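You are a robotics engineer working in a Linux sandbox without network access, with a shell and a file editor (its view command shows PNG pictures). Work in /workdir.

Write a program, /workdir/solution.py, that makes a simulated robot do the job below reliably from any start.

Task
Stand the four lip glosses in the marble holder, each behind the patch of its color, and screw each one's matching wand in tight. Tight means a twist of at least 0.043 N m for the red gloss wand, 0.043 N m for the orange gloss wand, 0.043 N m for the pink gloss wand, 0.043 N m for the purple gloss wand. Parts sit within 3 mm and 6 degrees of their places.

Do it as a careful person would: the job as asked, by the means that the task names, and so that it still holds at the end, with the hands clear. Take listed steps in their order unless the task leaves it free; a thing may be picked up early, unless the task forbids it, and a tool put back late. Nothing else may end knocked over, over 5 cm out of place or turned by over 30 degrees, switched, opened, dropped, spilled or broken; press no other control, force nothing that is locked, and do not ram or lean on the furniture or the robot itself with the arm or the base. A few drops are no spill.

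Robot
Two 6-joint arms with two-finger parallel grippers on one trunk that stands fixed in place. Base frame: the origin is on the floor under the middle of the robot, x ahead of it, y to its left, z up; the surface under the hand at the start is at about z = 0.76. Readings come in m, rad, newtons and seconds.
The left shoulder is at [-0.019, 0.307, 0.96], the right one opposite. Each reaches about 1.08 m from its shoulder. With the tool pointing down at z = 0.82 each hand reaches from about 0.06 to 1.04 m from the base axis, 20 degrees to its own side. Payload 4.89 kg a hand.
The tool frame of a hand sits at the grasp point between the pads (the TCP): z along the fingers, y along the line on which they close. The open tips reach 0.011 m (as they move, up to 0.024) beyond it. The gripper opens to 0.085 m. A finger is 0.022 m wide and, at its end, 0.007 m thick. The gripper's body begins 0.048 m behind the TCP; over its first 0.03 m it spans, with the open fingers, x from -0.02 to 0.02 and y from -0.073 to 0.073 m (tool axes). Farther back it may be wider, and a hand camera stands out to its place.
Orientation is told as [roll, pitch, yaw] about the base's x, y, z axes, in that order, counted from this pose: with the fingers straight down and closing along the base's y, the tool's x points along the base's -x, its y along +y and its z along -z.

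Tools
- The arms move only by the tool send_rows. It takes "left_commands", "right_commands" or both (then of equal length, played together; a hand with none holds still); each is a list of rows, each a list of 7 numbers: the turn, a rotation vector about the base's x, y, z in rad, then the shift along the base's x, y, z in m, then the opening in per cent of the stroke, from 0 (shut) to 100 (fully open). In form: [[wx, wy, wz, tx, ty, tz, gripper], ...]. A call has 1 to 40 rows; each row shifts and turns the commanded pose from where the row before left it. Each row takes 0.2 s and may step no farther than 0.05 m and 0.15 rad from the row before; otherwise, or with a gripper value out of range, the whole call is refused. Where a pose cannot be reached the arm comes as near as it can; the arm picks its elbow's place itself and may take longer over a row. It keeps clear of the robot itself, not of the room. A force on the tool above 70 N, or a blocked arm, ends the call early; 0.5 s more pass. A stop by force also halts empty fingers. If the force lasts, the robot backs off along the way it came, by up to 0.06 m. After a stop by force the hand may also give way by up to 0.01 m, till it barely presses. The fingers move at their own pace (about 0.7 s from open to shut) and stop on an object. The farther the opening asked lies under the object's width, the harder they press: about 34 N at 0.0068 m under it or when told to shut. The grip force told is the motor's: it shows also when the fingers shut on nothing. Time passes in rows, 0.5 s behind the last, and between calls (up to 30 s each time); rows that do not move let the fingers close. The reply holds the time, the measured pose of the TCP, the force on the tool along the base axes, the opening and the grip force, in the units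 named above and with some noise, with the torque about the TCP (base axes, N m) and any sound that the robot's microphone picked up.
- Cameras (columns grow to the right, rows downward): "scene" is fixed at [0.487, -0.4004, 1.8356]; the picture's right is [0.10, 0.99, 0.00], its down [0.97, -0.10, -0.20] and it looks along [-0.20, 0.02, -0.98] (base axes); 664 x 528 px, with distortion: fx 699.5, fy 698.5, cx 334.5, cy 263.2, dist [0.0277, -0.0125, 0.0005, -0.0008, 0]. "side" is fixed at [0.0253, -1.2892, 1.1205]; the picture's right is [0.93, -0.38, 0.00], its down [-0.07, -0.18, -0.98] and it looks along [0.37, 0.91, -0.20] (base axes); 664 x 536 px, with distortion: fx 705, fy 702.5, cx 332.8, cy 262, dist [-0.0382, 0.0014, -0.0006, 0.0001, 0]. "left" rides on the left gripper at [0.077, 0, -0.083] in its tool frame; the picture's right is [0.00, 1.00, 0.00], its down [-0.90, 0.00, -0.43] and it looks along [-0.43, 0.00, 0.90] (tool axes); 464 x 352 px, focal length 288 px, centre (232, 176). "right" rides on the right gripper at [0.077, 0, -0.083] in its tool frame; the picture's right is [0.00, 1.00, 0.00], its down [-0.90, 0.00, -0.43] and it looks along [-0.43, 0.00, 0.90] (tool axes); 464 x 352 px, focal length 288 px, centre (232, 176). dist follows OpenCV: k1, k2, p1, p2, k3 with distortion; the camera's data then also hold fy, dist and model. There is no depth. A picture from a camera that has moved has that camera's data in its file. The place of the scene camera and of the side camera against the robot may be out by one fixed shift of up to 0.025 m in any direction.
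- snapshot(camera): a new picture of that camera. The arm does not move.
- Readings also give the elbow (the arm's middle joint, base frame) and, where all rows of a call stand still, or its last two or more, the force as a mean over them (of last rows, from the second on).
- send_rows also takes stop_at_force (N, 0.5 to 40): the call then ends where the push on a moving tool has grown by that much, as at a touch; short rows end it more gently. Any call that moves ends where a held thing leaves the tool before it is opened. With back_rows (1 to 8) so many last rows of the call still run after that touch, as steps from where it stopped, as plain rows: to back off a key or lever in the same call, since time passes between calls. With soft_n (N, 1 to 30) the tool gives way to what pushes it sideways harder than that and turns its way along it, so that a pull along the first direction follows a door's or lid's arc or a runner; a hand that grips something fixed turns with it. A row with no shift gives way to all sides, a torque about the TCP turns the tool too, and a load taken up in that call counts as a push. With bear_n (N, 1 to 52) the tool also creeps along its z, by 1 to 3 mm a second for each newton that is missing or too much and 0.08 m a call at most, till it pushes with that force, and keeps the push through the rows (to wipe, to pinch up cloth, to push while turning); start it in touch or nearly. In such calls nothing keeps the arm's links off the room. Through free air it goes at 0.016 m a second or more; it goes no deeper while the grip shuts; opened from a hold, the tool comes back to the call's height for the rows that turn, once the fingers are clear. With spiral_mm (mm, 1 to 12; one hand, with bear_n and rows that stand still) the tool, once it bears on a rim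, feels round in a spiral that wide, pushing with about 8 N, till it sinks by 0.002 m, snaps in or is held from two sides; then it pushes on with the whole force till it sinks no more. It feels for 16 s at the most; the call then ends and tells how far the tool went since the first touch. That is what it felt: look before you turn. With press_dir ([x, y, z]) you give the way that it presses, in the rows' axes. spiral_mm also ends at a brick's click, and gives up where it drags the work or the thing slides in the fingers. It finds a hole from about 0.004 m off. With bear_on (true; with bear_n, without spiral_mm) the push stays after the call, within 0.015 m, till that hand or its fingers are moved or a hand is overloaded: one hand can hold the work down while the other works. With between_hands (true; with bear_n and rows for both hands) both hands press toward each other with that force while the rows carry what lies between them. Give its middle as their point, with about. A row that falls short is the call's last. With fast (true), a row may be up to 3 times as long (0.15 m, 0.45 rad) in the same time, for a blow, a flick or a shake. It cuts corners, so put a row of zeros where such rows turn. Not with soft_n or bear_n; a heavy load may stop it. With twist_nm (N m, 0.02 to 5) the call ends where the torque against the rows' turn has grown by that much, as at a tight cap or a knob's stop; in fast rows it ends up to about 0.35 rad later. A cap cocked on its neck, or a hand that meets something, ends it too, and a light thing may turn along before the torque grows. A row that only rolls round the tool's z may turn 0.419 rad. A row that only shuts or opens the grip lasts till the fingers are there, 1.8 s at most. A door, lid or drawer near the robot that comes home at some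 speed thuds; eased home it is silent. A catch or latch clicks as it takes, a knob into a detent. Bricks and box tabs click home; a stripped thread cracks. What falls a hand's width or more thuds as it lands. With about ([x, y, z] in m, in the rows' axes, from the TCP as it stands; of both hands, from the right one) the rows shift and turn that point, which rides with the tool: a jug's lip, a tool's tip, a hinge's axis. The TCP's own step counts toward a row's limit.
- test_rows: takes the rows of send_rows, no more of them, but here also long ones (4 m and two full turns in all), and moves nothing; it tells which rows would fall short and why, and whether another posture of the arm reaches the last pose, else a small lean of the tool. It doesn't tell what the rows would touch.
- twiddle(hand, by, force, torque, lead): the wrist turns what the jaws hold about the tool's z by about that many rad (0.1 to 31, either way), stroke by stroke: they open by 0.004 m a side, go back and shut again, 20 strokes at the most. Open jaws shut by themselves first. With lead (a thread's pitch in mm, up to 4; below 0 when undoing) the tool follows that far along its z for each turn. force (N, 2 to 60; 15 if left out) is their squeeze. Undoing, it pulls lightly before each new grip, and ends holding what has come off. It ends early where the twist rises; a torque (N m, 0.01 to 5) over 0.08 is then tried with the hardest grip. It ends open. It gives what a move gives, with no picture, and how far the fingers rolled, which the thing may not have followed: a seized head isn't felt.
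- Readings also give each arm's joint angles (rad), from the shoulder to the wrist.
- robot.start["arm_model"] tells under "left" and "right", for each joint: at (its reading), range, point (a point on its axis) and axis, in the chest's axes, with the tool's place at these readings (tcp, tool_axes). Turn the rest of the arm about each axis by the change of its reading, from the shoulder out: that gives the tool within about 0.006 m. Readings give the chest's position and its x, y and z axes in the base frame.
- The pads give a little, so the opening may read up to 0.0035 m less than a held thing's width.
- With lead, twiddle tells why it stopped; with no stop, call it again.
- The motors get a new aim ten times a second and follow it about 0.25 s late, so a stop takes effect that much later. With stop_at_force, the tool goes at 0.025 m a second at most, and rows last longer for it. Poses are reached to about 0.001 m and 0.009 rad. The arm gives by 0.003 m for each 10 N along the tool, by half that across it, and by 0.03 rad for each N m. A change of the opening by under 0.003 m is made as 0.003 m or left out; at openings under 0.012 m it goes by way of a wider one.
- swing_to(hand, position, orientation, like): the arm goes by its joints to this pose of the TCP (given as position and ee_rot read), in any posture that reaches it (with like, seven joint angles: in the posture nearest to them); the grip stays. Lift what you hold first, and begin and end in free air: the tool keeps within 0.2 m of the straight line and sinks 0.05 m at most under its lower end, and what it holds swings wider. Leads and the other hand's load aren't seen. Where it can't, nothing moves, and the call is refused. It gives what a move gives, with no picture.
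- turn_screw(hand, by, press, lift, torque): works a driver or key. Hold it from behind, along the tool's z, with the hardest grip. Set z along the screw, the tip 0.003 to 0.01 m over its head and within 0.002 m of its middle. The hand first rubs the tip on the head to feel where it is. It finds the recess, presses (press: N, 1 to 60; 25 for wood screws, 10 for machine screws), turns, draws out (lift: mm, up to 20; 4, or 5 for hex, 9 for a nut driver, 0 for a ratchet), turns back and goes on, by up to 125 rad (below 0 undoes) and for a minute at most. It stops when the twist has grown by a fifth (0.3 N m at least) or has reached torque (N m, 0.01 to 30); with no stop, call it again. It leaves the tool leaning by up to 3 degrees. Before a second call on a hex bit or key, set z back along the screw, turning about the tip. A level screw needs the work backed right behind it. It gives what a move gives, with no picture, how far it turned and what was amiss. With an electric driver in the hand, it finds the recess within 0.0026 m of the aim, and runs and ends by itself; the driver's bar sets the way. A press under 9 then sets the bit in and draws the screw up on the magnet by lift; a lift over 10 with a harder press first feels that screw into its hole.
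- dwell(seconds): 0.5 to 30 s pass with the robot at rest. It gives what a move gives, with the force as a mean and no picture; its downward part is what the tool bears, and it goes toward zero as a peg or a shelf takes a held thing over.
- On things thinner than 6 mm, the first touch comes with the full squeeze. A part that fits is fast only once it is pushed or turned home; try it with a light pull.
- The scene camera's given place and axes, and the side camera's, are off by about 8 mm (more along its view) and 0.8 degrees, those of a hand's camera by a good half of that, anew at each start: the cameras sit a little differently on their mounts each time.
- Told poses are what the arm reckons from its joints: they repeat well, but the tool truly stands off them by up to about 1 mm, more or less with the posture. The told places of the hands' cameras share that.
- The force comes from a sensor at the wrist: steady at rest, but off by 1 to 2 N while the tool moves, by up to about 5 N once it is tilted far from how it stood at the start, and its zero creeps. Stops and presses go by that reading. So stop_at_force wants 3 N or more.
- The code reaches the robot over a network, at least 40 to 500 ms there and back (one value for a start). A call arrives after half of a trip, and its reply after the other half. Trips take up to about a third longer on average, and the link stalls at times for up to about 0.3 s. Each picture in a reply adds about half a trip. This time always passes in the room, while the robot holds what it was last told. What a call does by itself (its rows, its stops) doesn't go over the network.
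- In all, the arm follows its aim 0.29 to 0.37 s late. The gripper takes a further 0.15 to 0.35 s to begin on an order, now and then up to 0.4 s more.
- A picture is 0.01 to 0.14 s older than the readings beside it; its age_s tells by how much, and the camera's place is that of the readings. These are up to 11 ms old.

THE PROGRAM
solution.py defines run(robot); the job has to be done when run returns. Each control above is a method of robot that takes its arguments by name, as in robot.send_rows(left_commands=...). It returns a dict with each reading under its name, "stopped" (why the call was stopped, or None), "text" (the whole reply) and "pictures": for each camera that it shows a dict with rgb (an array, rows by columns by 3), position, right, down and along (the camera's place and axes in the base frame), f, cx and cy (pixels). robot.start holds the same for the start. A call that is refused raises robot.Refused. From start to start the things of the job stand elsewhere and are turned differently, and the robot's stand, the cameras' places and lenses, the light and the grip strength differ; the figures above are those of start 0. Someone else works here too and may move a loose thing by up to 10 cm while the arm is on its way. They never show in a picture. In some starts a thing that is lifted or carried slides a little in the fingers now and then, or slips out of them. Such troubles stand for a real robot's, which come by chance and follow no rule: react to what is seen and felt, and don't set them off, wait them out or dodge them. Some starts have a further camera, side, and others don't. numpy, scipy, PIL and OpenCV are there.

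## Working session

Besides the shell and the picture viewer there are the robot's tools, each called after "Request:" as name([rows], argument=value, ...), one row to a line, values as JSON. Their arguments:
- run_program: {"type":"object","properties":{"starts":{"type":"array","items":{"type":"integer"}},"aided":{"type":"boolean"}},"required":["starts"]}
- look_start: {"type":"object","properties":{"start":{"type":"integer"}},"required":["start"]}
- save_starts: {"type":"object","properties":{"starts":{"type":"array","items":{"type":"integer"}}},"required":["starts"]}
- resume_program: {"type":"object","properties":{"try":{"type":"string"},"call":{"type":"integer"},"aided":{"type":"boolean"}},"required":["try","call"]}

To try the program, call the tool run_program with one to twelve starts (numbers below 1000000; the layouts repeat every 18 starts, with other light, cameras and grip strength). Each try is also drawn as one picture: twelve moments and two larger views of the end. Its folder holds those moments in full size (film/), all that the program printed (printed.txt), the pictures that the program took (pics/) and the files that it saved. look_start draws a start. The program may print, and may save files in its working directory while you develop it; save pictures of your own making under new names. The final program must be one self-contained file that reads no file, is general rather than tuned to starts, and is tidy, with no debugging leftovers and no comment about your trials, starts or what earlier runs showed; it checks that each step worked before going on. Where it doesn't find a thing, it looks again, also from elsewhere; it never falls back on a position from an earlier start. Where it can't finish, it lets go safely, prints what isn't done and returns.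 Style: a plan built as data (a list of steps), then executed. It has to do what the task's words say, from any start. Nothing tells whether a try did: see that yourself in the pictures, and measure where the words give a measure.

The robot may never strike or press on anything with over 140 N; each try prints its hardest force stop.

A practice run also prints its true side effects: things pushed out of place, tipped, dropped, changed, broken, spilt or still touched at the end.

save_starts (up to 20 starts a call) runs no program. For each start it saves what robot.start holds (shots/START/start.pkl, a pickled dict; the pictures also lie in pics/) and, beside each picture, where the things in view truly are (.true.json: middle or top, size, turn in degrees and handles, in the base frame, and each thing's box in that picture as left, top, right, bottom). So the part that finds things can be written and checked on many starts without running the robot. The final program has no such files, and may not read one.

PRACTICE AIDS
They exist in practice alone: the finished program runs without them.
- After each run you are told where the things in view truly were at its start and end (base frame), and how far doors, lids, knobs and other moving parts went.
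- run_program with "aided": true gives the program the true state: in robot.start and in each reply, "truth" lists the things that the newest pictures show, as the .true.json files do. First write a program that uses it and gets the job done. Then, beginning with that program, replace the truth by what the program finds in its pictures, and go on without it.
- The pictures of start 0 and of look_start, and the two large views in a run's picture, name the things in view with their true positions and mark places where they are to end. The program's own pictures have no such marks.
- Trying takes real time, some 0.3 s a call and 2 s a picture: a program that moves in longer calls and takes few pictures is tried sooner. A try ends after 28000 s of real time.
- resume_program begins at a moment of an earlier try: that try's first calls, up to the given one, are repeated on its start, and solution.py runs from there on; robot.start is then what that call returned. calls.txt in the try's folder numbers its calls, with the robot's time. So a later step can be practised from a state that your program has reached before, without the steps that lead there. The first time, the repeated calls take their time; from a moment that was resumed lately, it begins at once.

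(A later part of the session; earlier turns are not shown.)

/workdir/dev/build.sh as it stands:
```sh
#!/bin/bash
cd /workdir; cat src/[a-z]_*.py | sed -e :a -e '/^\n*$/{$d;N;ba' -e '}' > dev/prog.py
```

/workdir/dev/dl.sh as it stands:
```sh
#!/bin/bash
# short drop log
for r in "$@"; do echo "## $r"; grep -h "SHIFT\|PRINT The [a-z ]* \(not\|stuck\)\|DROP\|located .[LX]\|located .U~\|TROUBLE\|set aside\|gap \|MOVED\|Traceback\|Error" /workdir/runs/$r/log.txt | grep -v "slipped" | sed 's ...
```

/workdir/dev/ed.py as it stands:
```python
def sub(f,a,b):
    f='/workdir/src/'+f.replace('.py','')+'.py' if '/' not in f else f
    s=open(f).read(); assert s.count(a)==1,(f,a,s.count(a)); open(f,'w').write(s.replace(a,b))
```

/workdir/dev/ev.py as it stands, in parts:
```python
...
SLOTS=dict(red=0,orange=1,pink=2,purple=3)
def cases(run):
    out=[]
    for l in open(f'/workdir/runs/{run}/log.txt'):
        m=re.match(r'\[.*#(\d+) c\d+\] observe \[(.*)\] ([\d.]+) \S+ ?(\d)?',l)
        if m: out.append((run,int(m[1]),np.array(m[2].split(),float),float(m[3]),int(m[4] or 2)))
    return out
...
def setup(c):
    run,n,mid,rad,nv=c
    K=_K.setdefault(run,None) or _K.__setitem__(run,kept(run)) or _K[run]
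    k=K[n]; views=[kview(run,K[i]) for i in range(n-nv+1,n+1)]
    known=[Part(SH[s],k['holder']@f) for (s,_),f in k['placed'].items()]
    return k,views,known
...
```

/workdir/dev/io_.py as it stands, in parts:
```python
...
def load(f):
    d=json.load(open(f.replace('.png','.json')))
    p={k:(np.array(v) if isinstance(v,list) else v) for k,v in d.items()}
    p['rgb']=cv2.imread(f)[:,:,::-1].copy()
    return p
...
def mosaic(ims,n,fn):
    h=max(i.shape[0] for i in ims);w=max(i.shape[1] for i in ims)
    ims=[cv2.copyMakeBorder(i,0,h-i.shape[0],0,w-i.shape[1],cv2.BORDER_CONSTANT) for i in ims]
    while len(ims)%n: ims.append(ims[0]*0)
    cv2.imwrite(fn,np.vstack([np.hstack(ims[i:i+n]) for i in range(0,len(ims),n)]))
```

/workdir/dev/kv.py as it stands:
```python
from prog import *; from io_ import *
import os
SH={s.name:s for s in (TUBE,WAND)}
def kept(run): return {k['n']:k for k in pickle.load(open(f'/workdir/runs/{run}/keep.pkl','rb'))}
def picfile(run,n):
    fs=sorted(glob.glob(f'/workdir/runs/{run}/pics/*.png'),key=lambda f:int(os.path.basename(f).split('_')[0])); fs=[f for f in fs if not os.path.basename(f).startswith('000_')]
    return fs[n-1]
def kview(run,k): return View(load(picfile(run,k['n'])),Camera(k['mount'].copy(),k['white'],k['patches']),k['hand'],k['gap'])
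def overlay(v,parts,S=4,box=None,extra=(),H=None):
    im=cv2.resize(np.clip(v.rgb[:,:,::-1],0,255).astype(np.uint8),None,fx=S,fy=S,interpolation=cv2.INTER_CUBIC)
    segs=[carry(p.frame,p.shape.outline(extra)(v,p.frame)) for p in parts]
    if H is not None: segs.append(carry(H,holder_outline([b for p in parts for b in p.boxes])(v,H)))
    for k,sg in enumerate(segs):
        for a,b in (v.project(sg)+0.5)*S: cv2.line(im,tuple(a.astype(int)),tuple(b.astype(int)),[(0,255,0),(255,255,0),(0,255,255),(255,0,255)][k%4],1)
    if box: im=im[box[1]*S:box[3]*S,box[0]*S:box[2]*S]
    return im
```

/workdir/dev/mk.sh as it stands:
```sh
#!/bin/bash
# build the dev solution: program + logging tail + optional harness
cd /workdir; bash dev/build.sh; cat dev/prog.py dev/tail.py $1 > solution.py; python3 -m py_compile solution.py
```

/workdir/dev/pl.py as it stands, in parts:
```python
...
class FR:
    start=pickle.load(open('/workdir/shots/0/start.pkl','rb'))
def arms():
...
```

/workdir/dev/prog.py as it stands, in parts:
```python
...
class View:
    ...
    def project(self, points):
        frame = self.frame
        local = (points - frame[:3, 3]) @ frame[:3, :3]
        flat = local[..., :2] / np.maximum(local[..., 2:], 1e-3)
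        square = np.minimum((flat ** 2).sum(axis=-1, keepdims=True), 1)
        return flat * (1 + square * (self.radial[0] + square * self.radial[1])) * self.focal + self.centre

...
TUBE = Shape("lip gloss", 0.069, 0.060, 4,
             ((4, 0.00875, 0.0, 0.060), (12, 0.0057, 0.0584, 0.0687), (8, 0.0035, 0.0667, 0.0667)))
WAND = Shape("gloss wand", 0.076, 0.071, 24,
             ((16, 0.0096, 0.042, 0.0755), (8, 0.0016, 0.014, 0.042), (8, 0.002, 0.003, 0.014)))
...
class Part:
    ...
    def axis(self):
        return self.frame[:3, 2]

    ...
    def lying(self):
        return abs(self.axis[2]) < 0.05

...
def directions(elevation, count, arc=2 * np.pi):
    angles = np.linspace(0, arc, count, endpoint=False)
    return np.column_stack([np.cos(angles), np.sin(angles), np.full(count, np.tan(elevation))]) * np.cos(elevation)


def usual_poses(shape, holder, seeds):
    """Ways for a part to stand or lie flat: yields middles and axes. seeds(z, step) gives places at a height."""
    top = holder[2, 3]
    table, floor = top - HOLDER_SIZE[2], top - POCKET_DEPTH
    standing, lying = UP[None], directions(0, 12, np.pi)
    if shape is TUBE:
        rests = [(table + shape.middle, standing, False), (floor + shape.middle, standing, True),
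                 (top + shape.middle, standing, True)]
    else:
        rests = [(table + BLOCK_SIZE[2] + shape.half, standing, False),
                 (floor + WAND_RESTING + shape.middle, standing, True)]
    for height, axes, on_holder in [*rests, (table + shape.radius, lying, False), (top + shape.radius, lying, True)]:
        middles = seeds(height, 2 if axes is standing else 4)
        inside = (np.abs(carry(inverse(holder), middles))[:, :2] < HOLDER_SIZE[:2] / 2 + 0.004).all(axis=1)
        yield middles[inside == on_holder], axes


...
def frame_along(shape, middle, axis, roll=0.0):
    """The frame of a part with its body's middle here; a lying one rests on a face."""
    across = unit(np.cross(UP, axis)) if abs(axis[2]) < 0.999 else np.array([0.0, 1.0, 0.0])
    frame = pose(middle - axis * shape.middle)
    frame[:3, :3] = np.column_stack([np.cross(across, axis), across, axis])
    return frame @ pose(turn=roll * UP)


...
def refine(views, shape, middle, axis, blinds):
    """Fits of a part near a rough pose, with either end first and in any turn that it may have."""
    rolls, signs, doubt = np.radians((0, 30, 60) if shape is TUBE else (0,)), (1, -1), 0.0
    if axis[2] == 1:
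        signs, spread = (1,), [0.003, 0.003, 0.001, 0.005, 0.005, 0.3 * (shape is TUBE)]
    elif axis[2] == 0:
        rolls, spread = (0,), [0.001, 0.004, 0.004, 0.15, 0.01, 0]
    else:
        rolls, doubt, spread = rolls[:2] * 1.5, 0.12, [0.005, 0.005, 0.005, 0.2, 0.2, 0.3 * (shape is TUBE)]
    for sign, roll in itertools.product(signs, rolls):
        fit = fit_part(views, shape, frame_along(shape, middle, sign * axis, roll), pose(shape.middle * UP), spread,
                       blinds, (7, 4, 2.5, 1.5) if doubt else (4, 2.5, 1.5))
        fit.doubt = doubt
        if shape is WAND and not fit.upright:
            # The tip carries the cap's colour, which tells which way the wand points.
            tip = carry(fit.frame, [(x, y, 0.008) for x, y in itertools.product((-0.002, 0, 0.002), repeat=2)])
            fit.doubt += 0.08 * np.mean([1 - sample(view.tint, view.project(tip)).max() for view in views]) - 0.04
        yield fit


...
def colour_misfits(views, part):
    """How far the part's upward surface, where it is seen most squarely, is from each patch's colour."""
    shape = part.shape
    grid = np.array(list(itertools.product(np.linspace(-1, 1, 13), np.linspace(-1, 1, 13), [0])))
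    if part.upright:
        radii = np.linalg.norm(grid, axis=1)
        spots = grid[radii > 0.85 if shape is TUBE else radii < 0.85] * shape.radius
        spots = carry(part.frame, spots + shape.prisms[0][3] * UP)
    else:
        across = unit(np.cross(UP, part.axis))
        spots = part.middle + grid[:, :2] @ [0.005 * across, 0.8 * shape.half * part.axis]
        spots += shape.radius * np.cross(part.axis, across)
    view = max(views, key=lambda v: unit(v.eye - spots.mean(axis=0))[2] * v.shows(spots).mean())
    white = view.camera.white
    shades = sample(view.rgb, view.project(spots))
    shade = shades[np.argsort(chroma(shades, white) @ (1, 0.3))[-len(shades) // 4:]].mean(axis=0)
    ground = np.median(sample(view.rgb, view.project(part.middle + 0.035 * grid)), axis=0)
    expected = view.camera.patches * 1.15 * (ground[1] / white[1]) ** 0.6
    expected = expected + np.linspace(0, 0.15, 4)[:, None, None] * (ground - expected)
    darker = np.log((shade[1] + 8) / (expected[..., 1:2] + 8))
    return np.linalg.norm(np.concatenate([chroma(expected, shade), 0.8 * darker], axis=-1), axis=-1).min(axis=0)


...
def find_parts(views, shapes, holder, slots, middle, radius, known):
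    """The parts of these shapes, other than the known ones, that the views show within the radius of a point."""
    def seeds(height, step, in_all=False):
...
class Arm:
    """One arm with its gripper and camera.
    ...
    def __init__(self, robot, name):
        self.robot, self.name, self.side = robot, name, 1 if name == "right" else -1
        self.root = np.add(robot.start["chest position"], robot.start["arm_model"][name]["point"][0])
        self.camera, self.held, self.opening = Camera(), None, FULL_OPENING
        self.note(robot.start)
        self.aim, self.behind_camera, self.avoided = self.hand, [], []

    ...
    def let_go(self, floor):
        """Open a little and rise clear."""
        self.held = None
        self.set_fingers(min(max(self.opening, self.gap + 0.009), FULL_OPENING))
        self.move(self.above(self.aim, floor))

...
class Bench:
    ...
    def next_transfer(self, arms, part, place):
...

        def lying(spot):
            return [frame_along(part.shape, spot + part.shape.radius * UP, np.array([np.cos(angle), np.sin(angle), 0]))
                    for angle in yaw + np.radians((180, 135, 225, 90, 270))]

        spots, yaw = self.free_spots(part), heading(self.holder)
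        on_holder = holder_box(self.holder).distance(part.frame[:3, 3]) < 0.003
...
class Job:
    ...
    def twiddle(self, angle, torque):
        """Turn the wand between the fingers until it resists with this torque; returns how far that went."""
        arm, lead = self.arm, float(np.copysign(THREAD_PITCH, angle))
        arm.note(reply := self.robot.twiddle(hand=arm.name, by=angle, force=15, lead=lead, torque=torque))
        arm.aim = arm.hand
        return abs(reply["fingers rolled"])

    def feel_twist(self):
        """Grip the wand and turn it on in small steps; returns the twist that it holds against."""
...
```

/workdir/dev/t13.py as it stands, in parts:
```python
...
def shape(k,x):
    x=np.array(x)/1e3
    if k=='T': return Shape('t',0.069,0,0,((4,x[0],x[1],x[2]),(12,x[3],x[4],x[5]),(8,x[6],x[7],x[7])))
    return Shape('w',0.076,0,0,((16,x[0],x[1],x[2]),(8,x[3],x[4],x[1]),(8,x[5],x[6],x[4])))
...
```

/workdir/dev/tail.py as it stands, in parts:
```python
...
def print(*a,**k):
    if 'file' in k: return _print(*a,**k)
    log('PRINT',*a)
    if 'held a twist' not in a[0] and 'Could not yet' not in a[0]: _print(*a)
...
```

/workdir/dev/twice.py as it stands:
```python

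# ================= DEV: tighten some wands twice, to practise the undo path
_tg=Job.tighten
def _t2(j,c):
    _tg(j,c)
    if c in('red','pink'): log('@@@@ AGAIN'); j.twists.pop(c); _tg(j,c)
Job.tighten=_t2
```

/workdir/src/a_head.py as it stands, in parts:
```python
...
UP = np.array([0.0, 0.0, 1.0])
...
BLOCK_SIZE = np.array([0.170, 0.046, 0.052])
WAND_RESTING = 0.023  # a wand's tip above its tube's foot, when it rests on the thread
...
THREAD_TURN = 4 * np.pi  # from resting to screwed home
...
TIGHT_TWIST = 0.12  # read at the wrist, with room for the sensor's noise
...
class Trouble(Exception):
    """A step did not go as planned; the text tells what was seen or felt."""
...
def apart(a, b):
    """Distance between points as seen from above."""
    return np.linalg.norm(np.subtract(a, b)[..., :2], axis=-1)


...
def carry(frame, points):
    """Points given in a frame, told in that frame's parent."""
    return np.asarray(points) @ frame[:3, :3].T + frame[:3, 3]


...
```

```bash
cd /workdir/runs; grep -h "KEYS" 020_start15/log.txt; grep -h "twiddle\|twist \|AGAIN\|TROUBLE\|tighten" 020_start15/log.txt | sed 's/\[[-0-9., ]*, \([0-9.]*\)\] \[/\1 [/; s/the twist at the wrist//' | cut -c1-210 | head -40
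```

```text
[ 293.6 #50 c140] KEYS ['stopped', 'text', 't', 'chest position', 'chest axes', 'fingers rolled', 'strokes', 'truth', 'pictures']
[ 229.1 #49 c135] ==== tighten red
[ 293.6 #50 c140]     twiddle right 0.8697 [-0.3, 0.1, 0.2] 0.0293 fingers rolled: 12.514 strokes: 7 stopped:  rose to the torque asked for
[ 301.8 #50 c146]    twist 0.2 [-0.01, 0.0, 0.02, 0.19, 0.01, 0.0]
[ 304.5 #50 c148] @@@@ AGAIN
[ 304.5 #50 c148] ==== tighten red
[ 324.2 #51 c153]     twiddle right 0.8735 [0.0, 0.0, 0.3] 0.0293 fingers rolled: 0.105 strokes: 2 stopped:  rose to the torque asked for
[ 332.2 #51 c159]    twist 0.14 [0.01, 0.01, -0.01, 0.15, -0.01, -0.02]
[ 341.5 #51 c160]     twiddle right 0.8794 [-0.2, -0.1, -0.4] 0.0191 fingers rolled: -2.443 strokes: 2 stopped: it has come off its thread and is still held
[ 357.7 #51 c161]     twiddle right 0.8785 [-0.2, -0.1, 0.2] 0.0293 fingers rolled: 2.339 strokes: 3 stopped:  rose to the torque asked for
[ 365.9 #51 c167]    twist 0.18 [0.0, -0.01, -0.01, 0.18, -0.02, -0.03]
[ 385.6 #51 c168]     twiddle right 0.8858 [0.0, -0.1, 0.0] 0.0191 fingers rolled: -4.887 strokes: 3 stopped: it has come off its thread and is still held
[ 403.4 #51 c169]     twiddle right 0.8845 [-0.1, 0.1, 0.1] 0.0293 fingers rolled: 4.433 strokes: 3 stopped:  rose to the torque asked for
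[ 409.9 #51 c174]    twist 0.15 [-0.01, -0.01, 0.14, -0.01, -0.02]
[ 419.9 #51 c175]     twiddle right 0.8911 [-0.2, 0.2, 0.0] 0.0191 fingers rolled: -4.189 strokes: 2 stopped: it has come off its thread and is still held
[ 419.9 #51 c175] !!!! TROUBLE the red gloss wand does not screw down tight
[ 422.6 #51 c177] ==== tighten red
[ 458.9 #52 c182]     twiddle right 0.8719 [-0.3, 0.5, 0.3] 0.0293 fingers rolled: 4.014 strokes: 4 stopped:  rose to the torque asked for
[ 466.9 #52 c188]    twist 0.17 [0.0, -0.01, 0.03, 0.17, -0.02, -0.01]
[ 475.8 #52 c189]     twiddle right 0.8775 [-0.1, 0.1, 0.0] 0.0195 fingers rolled: -2.618 strokes: 2 stopped: it has come off its thread and is still held
[ 492.1 #52 c190]     twiddle right 0.8769 [-0.4, 0.4, 0.3] 0.0293 fingers rolled: 2.758 strokes: 3 stopped:  rose to the torque asked for
[ 501.3 #52 c197]    twist 0.13 [0.01, 0.01, 0.01, 0.08, 0.14, -0.03, -0.02]
[ 509.7 #52 c198]     twiddle right 0.8826 [-0.4, 0.0, -0.3] 0.0195 fingers rolled: -1.92 strokes: 2 stopped: it has come off its thread and is still held
[ 525.9 #52 c199]     twiddle right 0.8814 [-0.2, 0.3, 0.4] 0.0293 fingers rolled: 1.92 strokes: 3 stopped:  rose to the torque asked for
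[ 533.9 #52 c205]    twist 0.13 [-0.01, -0.02, -0.02, 0.12, -0.01, 0.0]
[ 552.9 #52 c206]     twiddle right 0.888 [-0.1, 0.4, -0.4] 0.0195 fingers rolled: -4.363 strokes: 2 stopped: it has come off its thread and is still held
[ 552.9 #52 c206] !!!! TROUBLE the red gloss wand does not screw down tight
[ 583.6 #57 c225] ==== tighten orange
[ 649.8 #58 c230]     twiddle right 0.8689 [-0.3, 0.3, 0.3] 0.0293 fingers rolled: 12.514 strokes: 7 stopped:  rose to the torque asked for
[ 658.2 #58 c236]    twist 0.2 [-0.01, 0.0, -0.02, 0.19, -0.02, -0.01]
[ 687.1 #64 c257] ==== tighten pink
[ 753.2 #65 c262]     twiddle right 0.8701 [0.0, 0.3, 0.2] 0.0293 fingers rolled: 12.811 strokes: 7 stopped:  rose to the torque asked for
[ 759.9 #65 c267]    twist 0.15 [-0.02, -0.01, 0.13, -0.02, -0.03]
[ 762.4 #65 c269] @@@@ AGAIN
[ 762.4 #65 c269] ==== tighten pink
[ 781.2 #66 c274]     twiddle right 0.8738 [0.2, 0.0, 0.6] 0.0293 fingers rolled: 0.017 strokes: 2 stopped:  rose to the torque asked for
[ 787.9 #66 c279]    twist 0.18 [-0.03, -0.01, 0.15, -0.02, -0.02]
[ 797.1 #66 c280]     twiddle right 0.8801 [0.3, 0.3, -0.3] 0.0195 fingers rolled: -2.443 strokes: 2 stopped: it has come off its thread and is still held
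[ 813.4 #66 c281]     twiddle right 0.8786 [0.3, 0.4, 0.4] 0.0293 fingers rolled: 2.391 strokes: 3 stopped:  rose to the torque asked for
[ 821.4 #66 c287]    twist 0.12 [-0.02, -0.01, -0.02, 0.1, -0.01, -0.02]
[ 840.7 #66 c288]     twiddle right 0.8858 [0.4, 0.4, -0.3] 0.0195 fingers rolled: -4.887 strokes: 3 stopped: it has come off its thread and is still held
```

```bash
cd /workdir/dev; python3 - <<'E'
from ed import sub
sub('g_job','''        self.twists, self.looked_over = {}, False
''','''        self.twists, self.restarted, self.looked_over = {}, set(), False
''')
sub('g_job','''            if (twist := self.feel_twist()) < TIGHT_TWIST:
                continue
            if turned > 0.6 * THREAD_TURN:
                self.twists[colour] = twist
                return arm.let_go(self.floor)
            # Tight so soon, it may be cocked on the neck: undo it and start the thread anew.
            self.twiddle(-THREAD_TURN, 0.3)
            turned = 0.0
        raise Trouble(f"the {colour} gloss wand does not screw down tight")
''','''            if (twist := self.feel_twist()) >= TIGHT_TWIST:
                break
        else:
            raise Trouble(f"the {colour} gloss wand turns on with a twist of only {twist:.3f} N m")
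        if turned < THREAD_TURN / 2 and colour not in self.restarted:
            self.restarted.add(colour)
            self.twiddle(-THREAD_TURN, 0.3)
            raise Trouble(f"the {colour} gloss wand went tight too soon, as if cocked on the neck, and is undone")
        self.twists[colour] = twist
        arm.let_go(self.floor)
''')
sub('g_job','''        """Screw a wand in about its tube's axis, all the way down its thread, until it holds the twist."""''',
'''        """Screw a wand in about its tube's axis until it holds the twist; one that jams gets a second start."""''')
E
sed -i "s/if c in('red','pink'): log/if c in('red',) and not _S.get('again'): _S['again']=1; log/" twice.py; cd ..; bash dev/mk.sh "dev/twice.py dev/drop.py"
```

```text
(no output)
```

Request:
run_program(starts=[16,17,0,1], aided=true)

```text
start 16: the program ran to its end; ended at 1126 s after 382 calls; force stops 0; side effects: none; picture: runs/021_start16/film.png
truly, at the start (base frame, m): red lip gloss middle [0.471, -0.354, 0.794], turned -93.0 degrees; orange lip gloss middle [0.513, -0.308, 0.794], turned -121.0 degrees; pink lip gloss middle [0.476, -0.291, 0.794], turned -87.0 degrees; purple lip gloss middle [0.365, -0.367, 0.794], turned -174.0 degrees; red gloss wand middle [0.499, -0.721, 0.808], turned -71.0 degrees; orange gloss wand middle [0.42, -0.749, 0.808], turned -71.0 degrees; pink gloss wand middle [0.539, -0.708, 0.808], turned -71.0 degrees; purple gloss wand middle [0.459, -0.735, 0.808], turned -71.0 degrees; face cloth middle [0.742, -0.051, 0.763], its own corners [[0.599, 0.075, 0.764], [0.613, -0.184, 0.763], [0.876, -0.173, 0.763], [0.861, 0.086, 0.765]], 100% lying open; wand block middle [0.479, -0.728, 0.786], turned -71.0 degrees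; brush washing bowl middle [0.75, -0.29, 0.786], turned -90.0 degrees; swatch card middle [0.615, -1.01, 0.76], turned -84.0 degrees
truly, at the end (base frame, m): red lip gloss middle [0.504, -0.421, 0.804], turned -91.0 degrees; orange lip gloss middle [0.504, -0.467, 0.804], turned -91.0 degrees; pink lip gloss middle [0.504, -0.513, 0.804], turned 89.0 degrees; purple lip gloss middle [0.504, -0.559, 0.805], turned 180.0 degrees; red gloss wand middle [0.504, -0.421, 0.826], turned 10.0 degrees; orange gloss wand middle [0.504, -0.467, 0.826], turned -45.0 degrees; pink gloss wand middle [0.504, -0.513, 0.826], turned 42.0 degrees; purple gloss wand middle [0.504, -0.559, 0.826], turned -22.0 degrees; wand block middle [0.479, -0.728, 0.786], turned -71.0 degrees
truly, parts that move: silver hair clip arm turns from 0 (shut) to 24 (open) degrees: -0 at the start, -0 to -0 on the way, -0 at the end; gold hair clip arm turns from 0 (shut) to 24 (open) degrees: -0 at the start, -0 to -0 on the way, -0 at the end; mirror light knob turns from 0 (shut) to 120 (open) degrees: 0 at the start, 0 to 0 on the way, 0 at the end; black hair clip arm turns from 0 (shut) to 24 (open) degrees: -0 at the start, -0 to -0 on the way, -0 at the end
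All steps are done.

start 17: the program ran to its end; ended at 1042 s after 419 calls; force stops 0; side effects: none; picture: runs/021_start17/film.png
truly, at the start (base frame, m): red lip gloss middle [0.652, -0.106, 0.794], turned -51.0 degrees; orange lip gloss middle [0.558, 0.104, 0.794], turned -28.0 degrees; pink lip gloss middle [0.557, 0.011, 0.794], turned -41.0 degrees; purple lip gloss middle [0.606, -0.029, 0.794], turned -60.0 degrees; red gloss wand middle [0.879, -0.223, 0.808], turned -43.0 degrees; orange gloss wand middle [0.821, -0.285, 0.808], turned -43.0 degrees; pink gloss wand middle [0.907, -0.193, 0.808], turned -43.0 degrees; purple gloss wand middle [0.85, -0.254, 0.808], turned -43.0 degrees; wand block middle [0.864, -0.239, 0.786], turned -43.0 degrees; marble holder middle [0.764, -0.07, 0.778], turned -45.0 degrees; brush washing bowl middle [0.806, 0.255, 0.786], turned -45.0 degrees
truly, at the end (base frame, m): red lip gloss middle [0.725, -0.012, 0.804], turned -136.0 degrees; orange lip gloss middle [0.757, -0.044, 0.804], turned 44.0 degrees; pink lip gloss middle [0.79, -0.077, 0.804], turned -46.0 degrees; purple lip gloss middle [0.822, -0.109, 0.804], turned -45.0 degrees; red gloss wand middle [0.725, -0.012, 0.826], turned 101.0 degrees; orange gloss wand middle [0.757, -0.044, 0.826], turned 2.0 degrees; pink gloss wand middle [0.79, -0.077, 0.826], turned 79.0 degrees; purple gloss wand middle [0.822, -0.109, 0.826], turned 7.0 degrees; face cloth middle [0.631, 0.418, 0.763], its own corners [[0.441, 0.406, 0.764], [0.635, 0.233, 0.763], [0.812, 0.427, 0.763], [0.619, 0.6, 0.765]], 100% lying open
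truly, parts that move: silver hair clip arm turns from 0 (shut) to 24 (open) degrees: -0 at the start, -0 to -0 on the way, -0 at the end; gold hair clip arm turns from 0 (shut) to 24 (open) degrees: -0 at the start, -0 to -0 on the way, -0 at the end; mirror light knob turns from 0 (shut) to 120 (open) degrees: 0 at the start, 0 to 0 on the way, 0 at the end
All steps are done.

start 0: the program ran to its end; ended at 2116 s after 990 calls; force stops 0; side effects: none; picture: runs/021_start0/film.png
truly, at the start (base frame, m): red lip gloss middle [0.335, -0.418, 0.794], turned -49.0 degrees; orange lip gloss middle [0.362, -0.245, 0.794], turned -139.0 degrees; pink lip gloss middle [0.311, -0.26, 0.794], turned -93.0 degrees; purple lip gloss middle [0.4, -0.327, 0.794], turned -24.0 degrees; red gloss wand middle [0.42, -0.647, 0.808], turned -91.0 degrees; orange gloss wand middle [0.336, -0.644, 0.808], turned -91.0 degrees; pink gloss wand middle [0.462, -0.648, 0.808], turned -91.0 degrees; purple gloss wand middle [0.378, -0.645, 0.808], turned -91.0 degrees; wand block middle [0.399, -0.646, 0.786], turned -91.0 degrees; swatch card middle [0.565, -1.01, 0.76], turned -84.0 degrees; face cloth middle [0.692, -0.051, 0.763], its own corners [[0.549, 0.075, 0.764], [0.563, -0.184, 0.763], [0.826, -0.173, 0.763], [0.811, 0.086, 0.765]], 100% lying open
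truly, at the end (base frame, m): red lip gloss middle [0.454, -0.421, 0.804], turned -90.0 degrees; orange lip gloss middle [0.454, -0.467, 0.804], turned 180.0 degrees; pink lip gloss middle [0.454, -0.513, 0.804], turned -90.0 degrees; purple lip gloss middle [0.454, -0.559, 0.804], turned -1.0 degrees; red gloss wand middle [0.385, -0.385, 0.798], turned -153.0 degrees; orange gloss wand middle [0.454, -0.467, 0.826], turned -92.0 degrees; pink gloss wand middle [0.454, -0.513, 0.826], turned -62.0 degrees; purple gloss wand middle [0.454, -0.559, 0.826], turned -114.0 degrees; wand block middle [0.399, -0.646, 0.786], turned -91.0 degrees
truly, parts that move: silver hair clip arm turns from 0 (shut) to 24 (open) degrees: -0 at the start, -0 to -0 on the way, -0 at the end; gold hair clip arm turns from 0 (shut) to 24 (open) degrees: -0 at the start, -0 to -0 on the way, -0 at the end; black hair clip arm turns from 0 (shut) to 24 (open) degrees: -0 at the start, -0 to -0 on the way, -0 at the end; mirror light knob turns from 0 (shut) to 120 (open) degrees: 0 at the start, 0 to 0 on the way, 0 at the end; palette lid turns from 0 (shut) to 135 (open) degrees: -0 at the start, -0 to -0 on the way, -0 at the end
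Not done: put the red gloss wand into its lip gloss; screw the red gloss wand in tight.

start 1: the program ran to its end; ended at 1265 s after 556 calls; force stops 0; side effects: none; picture: runs/021_start1/film.png
truly, at the start (base frame, m): red lip gloss middle [0.568, -0.245, 0.794], turned -155.0 degrees; orange lip gloss middle [0.499, -0.274, 0.794], turned 83.0 degrees; pink lip gloss middle [0.408, -0.183, 0.794], turned -147.0 degrees; purple lip gloss middle [0.362, -0.283, 0.794], turned -37.0 degrees; red gloss wand middle [0.478, -0.658, 0.808], turned -69.0 degrees; orange gloss wand middle [0.4, -0.688, 0.808], turned -69.0 degrees; pink gloss wand middle [0.518, -0.644, 0.808], turned -69.0 degrees; purple gloss wand middle [0.439, -0.673, 0.808], turned -69.0 degrees; wand block middle [0.459, -0.666, 0.786], turned -69.0 degrees; face cloth middle [0.742, -0.002, 0.763], its own corners [[0.599, 0.125, 0.764], [0.613, -0.134, 0.763], [0.876, -0.123, 0.763], [0.861, 0.136, 0.765]], 100% lying open
truly, at the end (base frame, m): red lip gloss middle [0.504, -0.371, 0.804], turned 180.0 degrees; orange lip gloss middle [0.504, -0.417, 0.804], turned 89.0 degrees; pink lip gloss middle [0.504, -0.464, 0.805], turned -90.0 degrees; purple lip gloss middle [0.504, -0.509, 0.804], turned -1.0 degrees; red gloss wand middle [0.504, -0.371, 0.826], turned 63.0 degrees; orange gloss wand middle [0.504, -0.417, 0.826], turned -136.0 degrees; pink gloss wand middle [0.504, -0.464, 0.826], turned -29.0 degrees; purple gloss wand middle [0.504, -0.509, 0.826], turned -114.0 degrees; wand block middle [0.459, -0.666, 0.786], turned -70.0 degrees
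truly, parts that move: silver hair clip arm turns from 0 (shut) to 24 (open) degrees: -0 at the start, -0 to -0 on the way, -0 at the end; gold hair clip arm turns from 0 (shut) to 24 (open) degrees: -0 at the start, -0 to -0 on the way, -0 at the end; mirror light knob turns from 0 (shut) to 120 (open) degrees: 0 at the start, 0 to 0 on the way, 0 at the end; mirror head turns from 0 (shut) to 180 (open) degrees: 0 at the start, 0 to 0 on the way, 0 at the end; black hair clip arm turns from 0 (shut) to 24 (open) degrees: -0 at the start, -0 to -0 on the way, -0 at the end; palette lid turns from 0 (shut) to 135 (open) degrees: -0 at the start, -0 to -0 on the way, -0 at the end
All steps are done.
```

```bash
cd /workdir; N=60 bash dev/dl.sh 021_start0 | cut -c1-160;  N=30 bash dev/dl.sh 021_start1 021_start16 021_start17 | grep -v located | cut -c1-130
```

```text
## 021_start0
[#22 c48] DROP T red at [ 0.455 -0.421  0.888] foot 0.827
[#28 c67] DROP T orange at [ 0.454 -0.467  0.912] foot 0.85
[#34 c85] DROP T pink at [ 0.455 -0.513  0.918] foot 0.857
[#39 c101] DROP T purple at [ 0.41  -0.359  0.917] foot 0.857
[#44 c114] located lL* [0.4221, -0.3106, 0.7695] s0.79 m1.23 purple+0.79 axis [0.36 0.93 0.  ] TRUE ([0.422, -0.307, 0.769], 90) uv [-0.018  0.182 -0.028]
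[#59 c154] DROP W red at [ 0.449 -0.452  0.93 ] foot 0.86
[#98 c235] TROUBLE no picture shows the red W
[#135 c331] DROP W pink at [ 0.463 -0.647  0.953] foot 0.882
[#174 c432] DROP W purple at [ 0.412 -0.608  0.957] foot 0.886
[#214 c515] located gL~* [0.4531, -0.5826, 0.8071] s0.65 m1.06 purple+0.87 axis [0.89 0.46 0.  ] TRUE ([0.434, -0.593, 0.806], 90) uv [-0.007 -0.104  0.009]
[#214 c515] == set aside ('right', 0.67, 'lean', -1.57, [-25.3, 0.0, 59.0], 34.0, 53.0, 0.17, 0.0) 0.4s
[#218 c530] located gL~* [0.3013, -0.5287, 0.771] s0.78 m1.21 purple+0.44 axis [ 0.01 -1.    0.  ] TRUE ([0.301, -0.509, 0.77], 90) uv [-0.14  -0.019 -0.027]
[#219 c534] TROUBLE the fingers did not get down round the W
[#256 c610] TROUBLE no picture shows the red W
[#290 c680] TROUBLE no picture shows the red W
[#324 c750] located gL~* [0.3014, -0.5287, 0.7712] s0.78 m1.20 purple+0.18 axis [ 0.01 -1.    0.  ] TRUE ([0.301, -0.509, 0.77], 90) uv [-0.14  -0.019 -0.027]
[#331 c781] TROUBLE no picture shows the red W
[#365 c851] TROUBLE no picture shows the red W
[#396 c915] TROUBLE no picture shows the red W
[#430 c985] TROUBLE no picture shows the red W
## 021_start1
[#20 c43] DROP T red at [ 0.569 -0.247  0.906] foot 0.846
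[#32 c80] DROP T orange at [ 0.504 -0.42   0.916] foot 0.856
[#39 c97] == set aside ('right', 0.83, 'lean', -0.77, [-17.5, 0.0, 29.9], 17.5, 36.5, 0.24, 0.24) 0.1s
[#49 c142] DROP T pink at [ 0.456 -0.325  0.916] foot 0.856
[#61 c178] == set aside ('right', 0.29, 'lean', -0.7, [-16.8, 0.0, 60.0], 17.5, 36.5, 0.17, 0.13) 0.0s
[#62 c183] DROP T purple at [ 0.395 -0.226  0.915] foot 0.872
[#69 c200] == set aside ('right', 0.29, 'lean', -0.7, [-16.8, 0.0, 60.0], 17.5, 36.5, 0.16, 0.13) 0.0s
[#85 c249] DROP W red at [ 0.491 -0.517  0.93 ] foot 0.859
[#90 c262] == set aside ('right', 0.5, 'lean', 1.57, [25.3, -0.0, 59.0], 34.0, 53.0, 0.0, 0.0) 0.2s
[#94 c277] == set aside ('right', 0.51, 'lean', 1.57, [25.3, -0.0, 59.0], 34.0, 53.0, 0.01, 0.0) 0.2s
[#98 c292] == set aside ('right', 0.5, 'lean', 1.57, [25.3, -0.0, 59.0], 34.0, 53.0, 0.0, 0.0) 0.2s
[#102 c307] == set aside ('right', 0.5, 'lean', 1.57, [25.3, -0.0, 59.0], 34.0, 53.0, 0.0, 0.0) 0.2s
[#103 c316] TROUBLE the red W does not come to rest where it can be taken
[#107 c329] DROP W orange at [ 0.426 -0.622  0.929] foot 0.859
[#112 c342] == set aside ('right', 0.39, 'lean', 1.57, [15.8, 0.0, 58.8], 19.2, 38.2, 0.22, 0.17) 0.3s
[#123 c392] DROP W pink at [ 0.503 -0.464  0.94 ] foot 0.869
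[#129 c421] DROP W purple at [ 0.458 -0.629  0.954] foot 0.883
[#134 c434] == set aside ('right', 0.45, 'lean', -1.57, [-15.8, 0.0, 58.8], 19.2, 38.2, 0.15, 0.29) 0.3s
## 021_start16
[#24 c58] DROP T orange at [ 0.513 -0.308  0.915] foot 0.856
[#33 c89] DROP T pink at [ 0.491 -0.418  0.915] foot 0.856
[#38 c102] == set aside ('right', 0.66, 'lean', -1.17, [-19.2, 0.0, 8.4], 17.5, 36.5, 0.07, 0.2) 0.1s
[#51 c147] DROP T purple at [ 0.503 -0.559  0.915] foot 0.855
[#64 c179] DROP W red at [ 0.497 -0.721  0.93 ] foot 0.86
[#69 c192] == set aside ('right', 0.33, 'lean', 1.57, [15.8, 0.0, 58.8], 19.2, 38.2, 0.17, 0.17) 0.2s
[#79 c246] TROUBLE the red W went tight too soon, as if cocked on the neck, and is undone
[#86 c294] DROP W pink at [ 0.537 -0.708  0.953] foot 0.882
[#91 c307] == set aside ('right', 0.46, 'lean', -1.57, [-15.8, 0.0, 58.8], 19.2, 38.2, 0.17, 0.29) 0.3s
## 021_start17
[#20 c43] DROP T red at [ 0.707 -0.034  0.905] foot 0.846
[#25 c56] == set aside ('right', 0.7, 'lean', 1.97, [19.2, 0.0, 16.6], 17.5, 26.5, 0.44, 0.07) 0.1s
[#37 c105] DROP T orange at [0.643 0.041 0.915] foot 0.856
[#42 c118] == set aside ('right', 0.31, 'lean', 1.57, [16.7, 0.0, 30.0], 17.5, 36.5, 0.2, 0.11) 0.1s
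[#58 c174] DROP T purple at [ 0.823 -0.108  0.914] foot 0.855
[#71 c206] DROP W red at [ 0.791 -0.101  0.93 ] foot 0.859
[#77 c221] == set aside ('right', 0.63, 'lean', 1.57, [15.8, 0.0, 58.8], 19.2, 28.2, 0.52, 0.1) 0.4s
[#89 c279] TROUBLE the red W went tight too soon, as if cocked on the neck, and is undone
[#98 c330] DROP W pink at [ 0.84  -0.125  0.953] foot 0.882
[#103 c343] == set aside ('right', 0.36, 'lean', 1.97, [18.2, 0.0, 54.1], 19.2, 38.2, 0.13, 0.07) 0.1s
[#114 c393] DROP W purple at [ 0.824 -0.108  0.953] foot 0.882
```

```bash
cd /workdir/dev; grep "#9[0-9] \|#10[2367] " ../runs/021_start1/log.txt | grep "located\|transfer\|aside" | cut -c1-200; echo; grep "#218 \|#219 " ../runs/021_start0/log.txt | cut -c1-200; grep "#6[0-9] " ../runs/021_start0/log.txt | cut -c1-150 | head -20;  python3 - <<'E'
from kv import *
K=kept('021_start0')
ims=[]
for n in (61,62,63,64):
    k=K[n]; v=kview('021_start0',k); im=overlay(v,[],S=2); u=v.project(np.array([0.385,-0.385,0.78])); cv2.circle(im,tuple((u*2).astype(int)),60,(0,255,0),1); ims.append(cv2.resize(im,None,fx=0.75,fy=0.75,interpolation=cv2.INTER_AREA))
mosaic(ims,2,'/tmp/a.png'); print(K[64]['truth']['red gloss wand'])
E
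```

```text
[ 473.6 #90 c262] located gL~* [0.3413, -0.4693, 0.7705] s0.76 m1.29 red+0.31 axis [-0.  1.  0.] TRUE ([0.342, -0.487, 0.77], 90) uv [-0.147 -0.045 -0.027]
[ 473.6 #90 c262] == set aside ('right', 0.5, 'lean', 1.57, [25.3, -0.0, 59.0], 34.0, 53.0, 0.0, 0.0) 0.2s
[ 501.5 #94 c277] located gL~* [0.3477, -0.4833, 0.7704] s0.76 m1.27 red+0.38 axis [-0.01  1.    0.  ] TRUE ([0.348, -0.502, 0.77], 90) uv [-0.141 -0.06  -0.027]
[ 501.5 #94 c277] == set aside ('right', 0.51, 'lean', 1.57, [25.3, -0.0, 59.0], 34.0, 53.0, 0.01, 0.0) 0.2s
[ 529.0 #98 c292] located gL~* [0.3483, -0.4828, 0.7708] s0.79 m1.30 red+0.52 axis [-0.01  1.    0.  ] TRUE ([0.349, -0.501, 0.77], 90) uv [-0.14  -0.059 -0.027]
[ 529.0 #98 c292] == set aside ('right', 0.5, 'lean', 1.57, [25.3, -0.0, 59.0], 34.0, 53.0, 0.0, 0.0) 0.2s
[ 556.8 #102 c307] located gL~* [0.3474, -0.4829, 0.7712] s0.79 m1.30 red+0.53 axis [ 0.  1. -0.] TRUE ([0.348, -0.501, 0.77], 90) uv [-0.141 -0.059 -0.027]
[ 556.8 #102 c307] == set aside ('right', 0.5, 'lean', 1.57, [25.3, -0.0, 59.0], 34.0, 53.0, 0.0, 0.0) 0.2s
[ 587.5 #106 c324] located gU* [0.3996, -0.6903, 0.829] s0.76 m1.18 orange+0.67 axis [ 0. -0.  1.] TRUE ([0.4, -0.688, 0.808], 0) uv [-0.089 -0.246  0.011]
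[ 587.5 #106 c324] transfer ('right', 0.0, 'lean', 0.0, [0.0, 0.0, 71.0], 19.2, 38.2, 0.0, 0.0) 0.0s

[1138.8 #218 c530] observe [ 0.301 -0.53   0.77 ] 0.07 0.3s 3
[1138.8 #218 c530]        gL~* [0.3013, -0.5287, 0.771] s0.78 m1.21 purple+0.44
[1138.8 #218 c530] located gL~* [0.3013, -0.5287, 0.771] s0.78 m1.21 purple+0.44 axis [ 0.01 -1.    0.  ] TRUE ([0.301, -0.509, 0.77], 90) uv [-0.14  -0.019 -0.027]
[1138.8 #218 c530] transfer ('right', 0.2, 'lean', -0.7, [-15.9, 0.0, 71.0], 19.2, 38.2, 0.16, 0.04) 0.0s
[1145.1 #219 c532]    refit gloss wand 0.75 [0.8, -0.4, 0.0]
[1150.7 #219 c534]     send_rows right [0.3021, -0.5433, 0.7991] [1.3, -0.1, -3.2] 0.0384 stopped in row 18 (right hand): touch
[1150.7 #219 c534] !!!! TROUBLE the fingers did not get down round the gloss wand
[1150.7 #219 c534] PRINT Could not yet put the purple gloss wand into its lip gloss: the fingers did not get down round the gloss wand.
[1153.9 #219 c536] ==== bring gloss wand red
[ 315.4 #61 c161] observe [ 0.321 -0.299  0.83 ] 0.07 1.4s 2
[ 325.1 #64 c167] observe [ 0.317 -0.677  0.771] 0.07 2.3s 3
[ 334.5 #66 c171] observe [ 0.454 -0.42   0.797] 0.22 1.7s 2
[ 334.5 #66 c171]        gX~ [0.3812, -0.6214, 0.8515] s0.78 m0.77 pink+0.17
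[ 334.5 #66 c171]        gX~ [0.386, -0.3823, 0.7784] s0.42 m0.73 red+0.35
[ 344.7 #69 c177] observe [ 0.386 -0.382  0.778] 0.07 2.0s 3
{'name': 'red gloss wand', 'centre': [0.385, -0.385, 0.798], 'size': [0.02, 0.02, 0.076], 'yaw': -153.0, 'tilt': 180, 'foot_top_z': [0.76, 0.836]}
```

View /tmp/a.png

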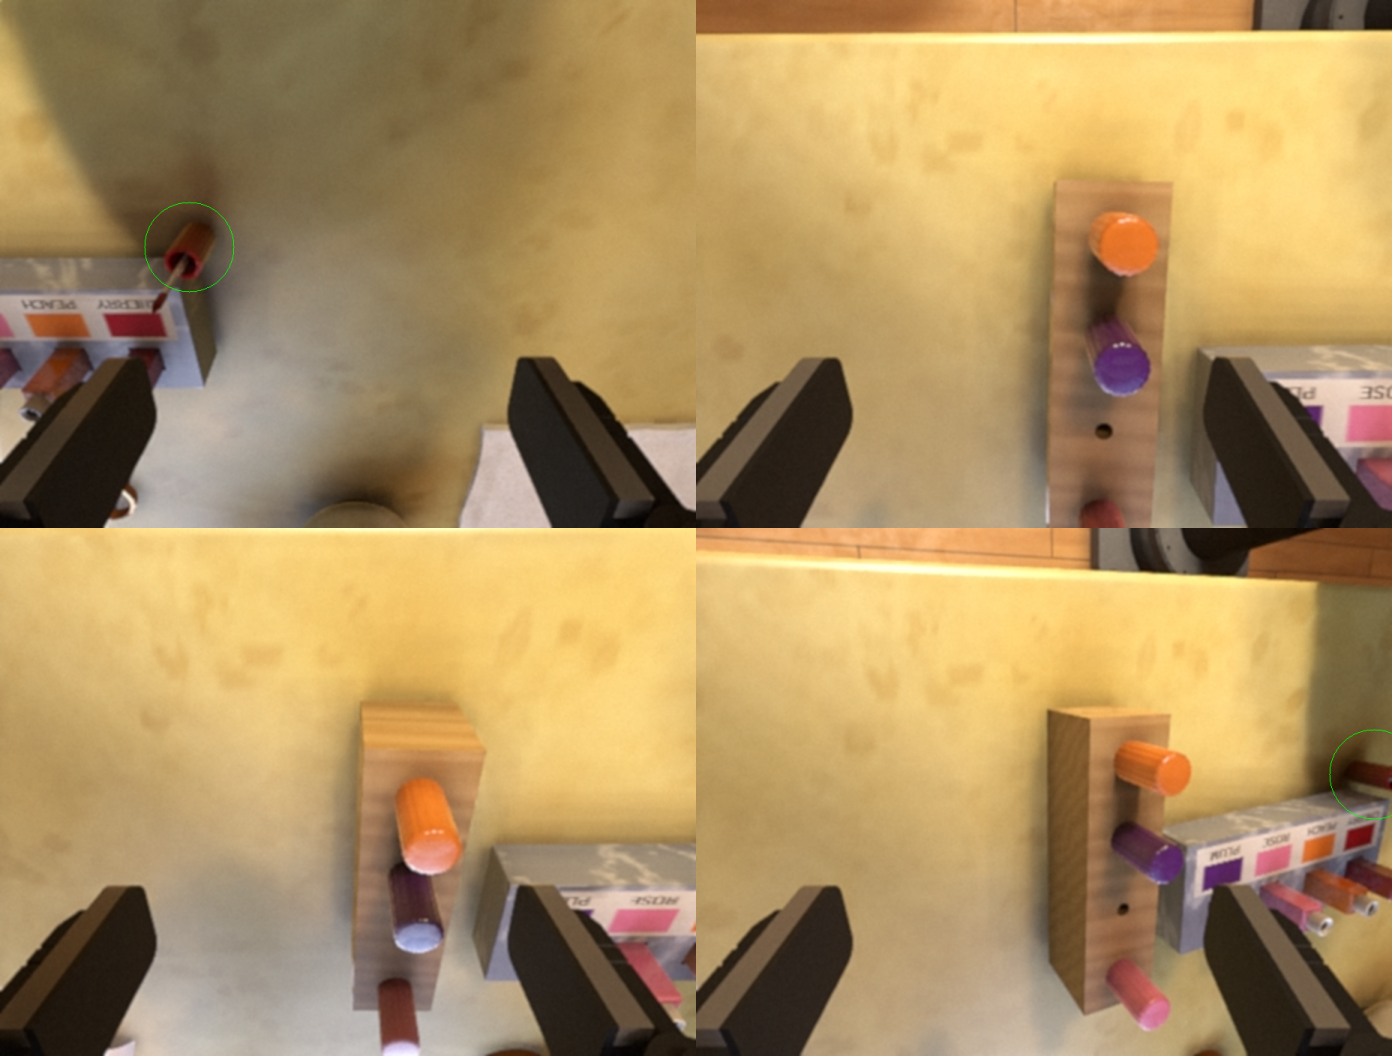

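```bash
cd /workdir/dev; python3 - <<'E'
from ed import sub
sub('d_parts','''    standing, lying = UP[None], directions(0, 12, np.pi)
''','''    standing, lying = UP[None], directions(0, 12, np.pi)
    rests = [(table + shape.radius, lying, False), (top + shape.radius, lying, True)]
''')
sub('d_parts','''        rests = [(table + shape.middle, standing, False), (floor + shape.middle, standing, True),
                 (top + shape.middle, standing, True)]
    else:
        rests = [(table + BLOCK_SIZE[2] + shape.half, standing, False),
                 (floor + WAND_RESTING + shape.middle, standing, True)]
    for height, axes, on_holder in [*rests, (table + shape.radius, lying, False), (top + shape.radius, lying, True)]:
        middles = seeds(height, 2 if axes is standing else 4)
''','''        rests += [(table + shape.middle, standing, False), (floor + shape.middle, standing, True),
                  (top + shape.middle, standing, True)]
    else:
        rests += [(table + BLOCK_SIZE[2] + shape.half, standing, False), (table + shape.half, -standing, False),
                  (floor + WAND_RESTING + shape.middle, standing, True)]
    for height, axes, on_holder in rests:
        middles = seeds(height, 4 if axes is lying else 2)
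''')
sub('d_parts','''    if axis[2] == 1:
        signs, spread = (1,), [0.003, 0.003, 0.001, 0.005, 0.005, 0.3 * (shape is TUBE)]
''','''    if abs(axis[2]) == 1:
        signs, spread = (1,), [0.003, 0.003, 0.001, 0.005, 0.005, 0.3 * (shape is TUBE)]
''')
sub('d_parts','''    if part.upright:
        radii = np.linalg.norm(grid, axis=1)
        spots = grid[radii > 0.85 if shape is TUBE else radii < 0.85] * shape.radius
        spots = carry(part.frame, spots + shape.prisms[0][3] * UP)
''','''    if abs(part.axis[2]) > 0.95:
        radii = np.linalg.norm(grid, axis=1)
        spots = grid[radii < 0.85 if shape is WAND and part.upright else radii > 0.85] * shape.radius
        spots = carry(part.frame, spots + (shape.middle + np.sign(part.axis[2]) * shape.half) * UP)
''')
sub('f_bench','''        def lying(spot):
            return [frame_along(part.shape, spot + part.shape.radius * UP, np.array([np.cos(angle), np.sin(angle), 0]))
                    for angle in yaw + np.radians((180, 135, 225, 90, 270))]
''','''        def lying(spot):
            axes = [np.array([np.cos(angle), np.sin(angle), 0]) for angle in yaw + np.radians((180, 135, 225, 90, 270))]
            return [frame_along(part.shape, spot + part.shape.radius * UP, axis) for axis in axes
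                    if axis @ part.axis < 0.95 or apart(spot, part.middle) > 0.05]
''')
E
bash build.sh; python3 - <<'E'
from ev import *
for c in cases('021_start0'):
    if 60<c[1]<100 and apart(c[2],(0.385,-0.385,0))<c[3]:
        k,views,known=setup(c)
        found=find_parts(views,[WAND],k['holder'],SLOTS,c[2],c[3],known)
        print(c[1],c[3],[(np.round(p.middle,3).tolist(),np.round(p.axis,2).tolist(),round(float(p.support),2),round(float(p.merit),2),np.round(p.misfits,2).tolist()) for p in found if apart(p.middle,(0.385,-0.385,0))<0.03])
E
```

```text
66 0.22 [([0.386, -0.385, 0.778], [-0.0, 0.0, -1.0], 0.61, 1.03, [0.66, 0.57, 0.61, 0.96])]
69 0.07 [([0.386, -0.385, 0.779], [-0.0, 0.0, -1.0], 0.72, 1.15, [0.18, 1.13, 1.09, 1.06])]
74 0.22 [([0.385, -0.383, 0.777], [0.0, -0.0, -1.0], 0.48, 0.81, [0.36, 0.86, 0.76, 0.87])]
76 0.22 [([0.384, -0.385, 0.778], [0.0, 0.0, -1.0], 0.44, 0.62, [0.34, 1.34, 1.26, 1.08])]
78 0.22 [([0.386, -0.384, 0.778], [0.0, -0.0, -1.0], 0.67, 1.08, [0.5, 0.71, 0.79, 1.01])]
81 0.07 [([0.386, -0.385, 0.779], [-0.0, 0.0, -1.0], 0.73, 1.16, [0.17, 1.06, 1.01, 1.03])]
83 0.22 [([0.388, -0.385, 0.778], [-0.0, 0.0, -1.0], 0.55, 0.95, [0.28, 1.02, 1.01, 1.04])]
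86 0.07 [([0.386, -0.385, 0.779], [0.0, -0.0, -1.0], 0.75, 1.17, [0.21, 1.16, 1.14, 1.1])]
```

```bash
cd /workdir; sed -n 153,160p runs/021_start0/calls.txt; grep "c15[4-9]" runs/021_start0/log.txt | cut -c1-140; cat > dev/res.py <<'E'

# ================= DEV: resumed starts may lack the arm model
_ai=Arm.__init__
def _i(a,robot,name):
    if 'arm_model' not in robot.start: robot.start=dict(robot.start,arm_model={'left':{'point':[ROOTL]},'right':{'point':[ROOTR]}})
    _ai(a,robot,name)
Arm.__init__=_i
E
python3 - <<'E'
import pickle
s=pickle.load(open('/workdir/shots/0/start.pkl','rb'))
t=open('/workdir/dev/res.py').read().replace('ROOTL',str(list(s['arm_model']['left']['point'][0]))).replace('ROOTR',str(list(s['arm_model']['right']['point'][0])))
open('/workdir/dev/res.py','w').write(t); print(t)
E
bash dev/mk.sh dev/res.py
```

```text
153 302.4 s send_rows
154 304.2 s send_rows
155 307.0 s send_rows
156 308.6 s send_rows
157 309.8 s send_rows
158 313.0 s send_rows
159 313.1 s snapshot
160 315.4 s send_rows
[ 304.2 #59 c154] @@@@ DROP gloss wand red at [ 0.449 -0.452  0.93 ] foot 0.86
[ 307.0 #59 c155] !!!! TROUBLE the gloss wand slipped out of the fingers
[ 307.0 #59 c155] PRINT Could not yet put the red gloss wand into its lip gloss: the gloss wand slipped out of the fingers.
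[ 309.8 #59 c157] ==== bring gloss wand red

# ================= DEV: resumed starts may lack the arm model
_ai=Arm.__init__
def _i(a,robot,name):
    if 'arm_model' not in robot.start: robot.start=dict(robot.start,arm_model={'left':{'point':[[0.06, 0.42, 0.0]]},'right':{'point':[[0.06, -0.42, 0.0]]}})
    _ai(a,robot,name)
Arm.__init__=_i
```

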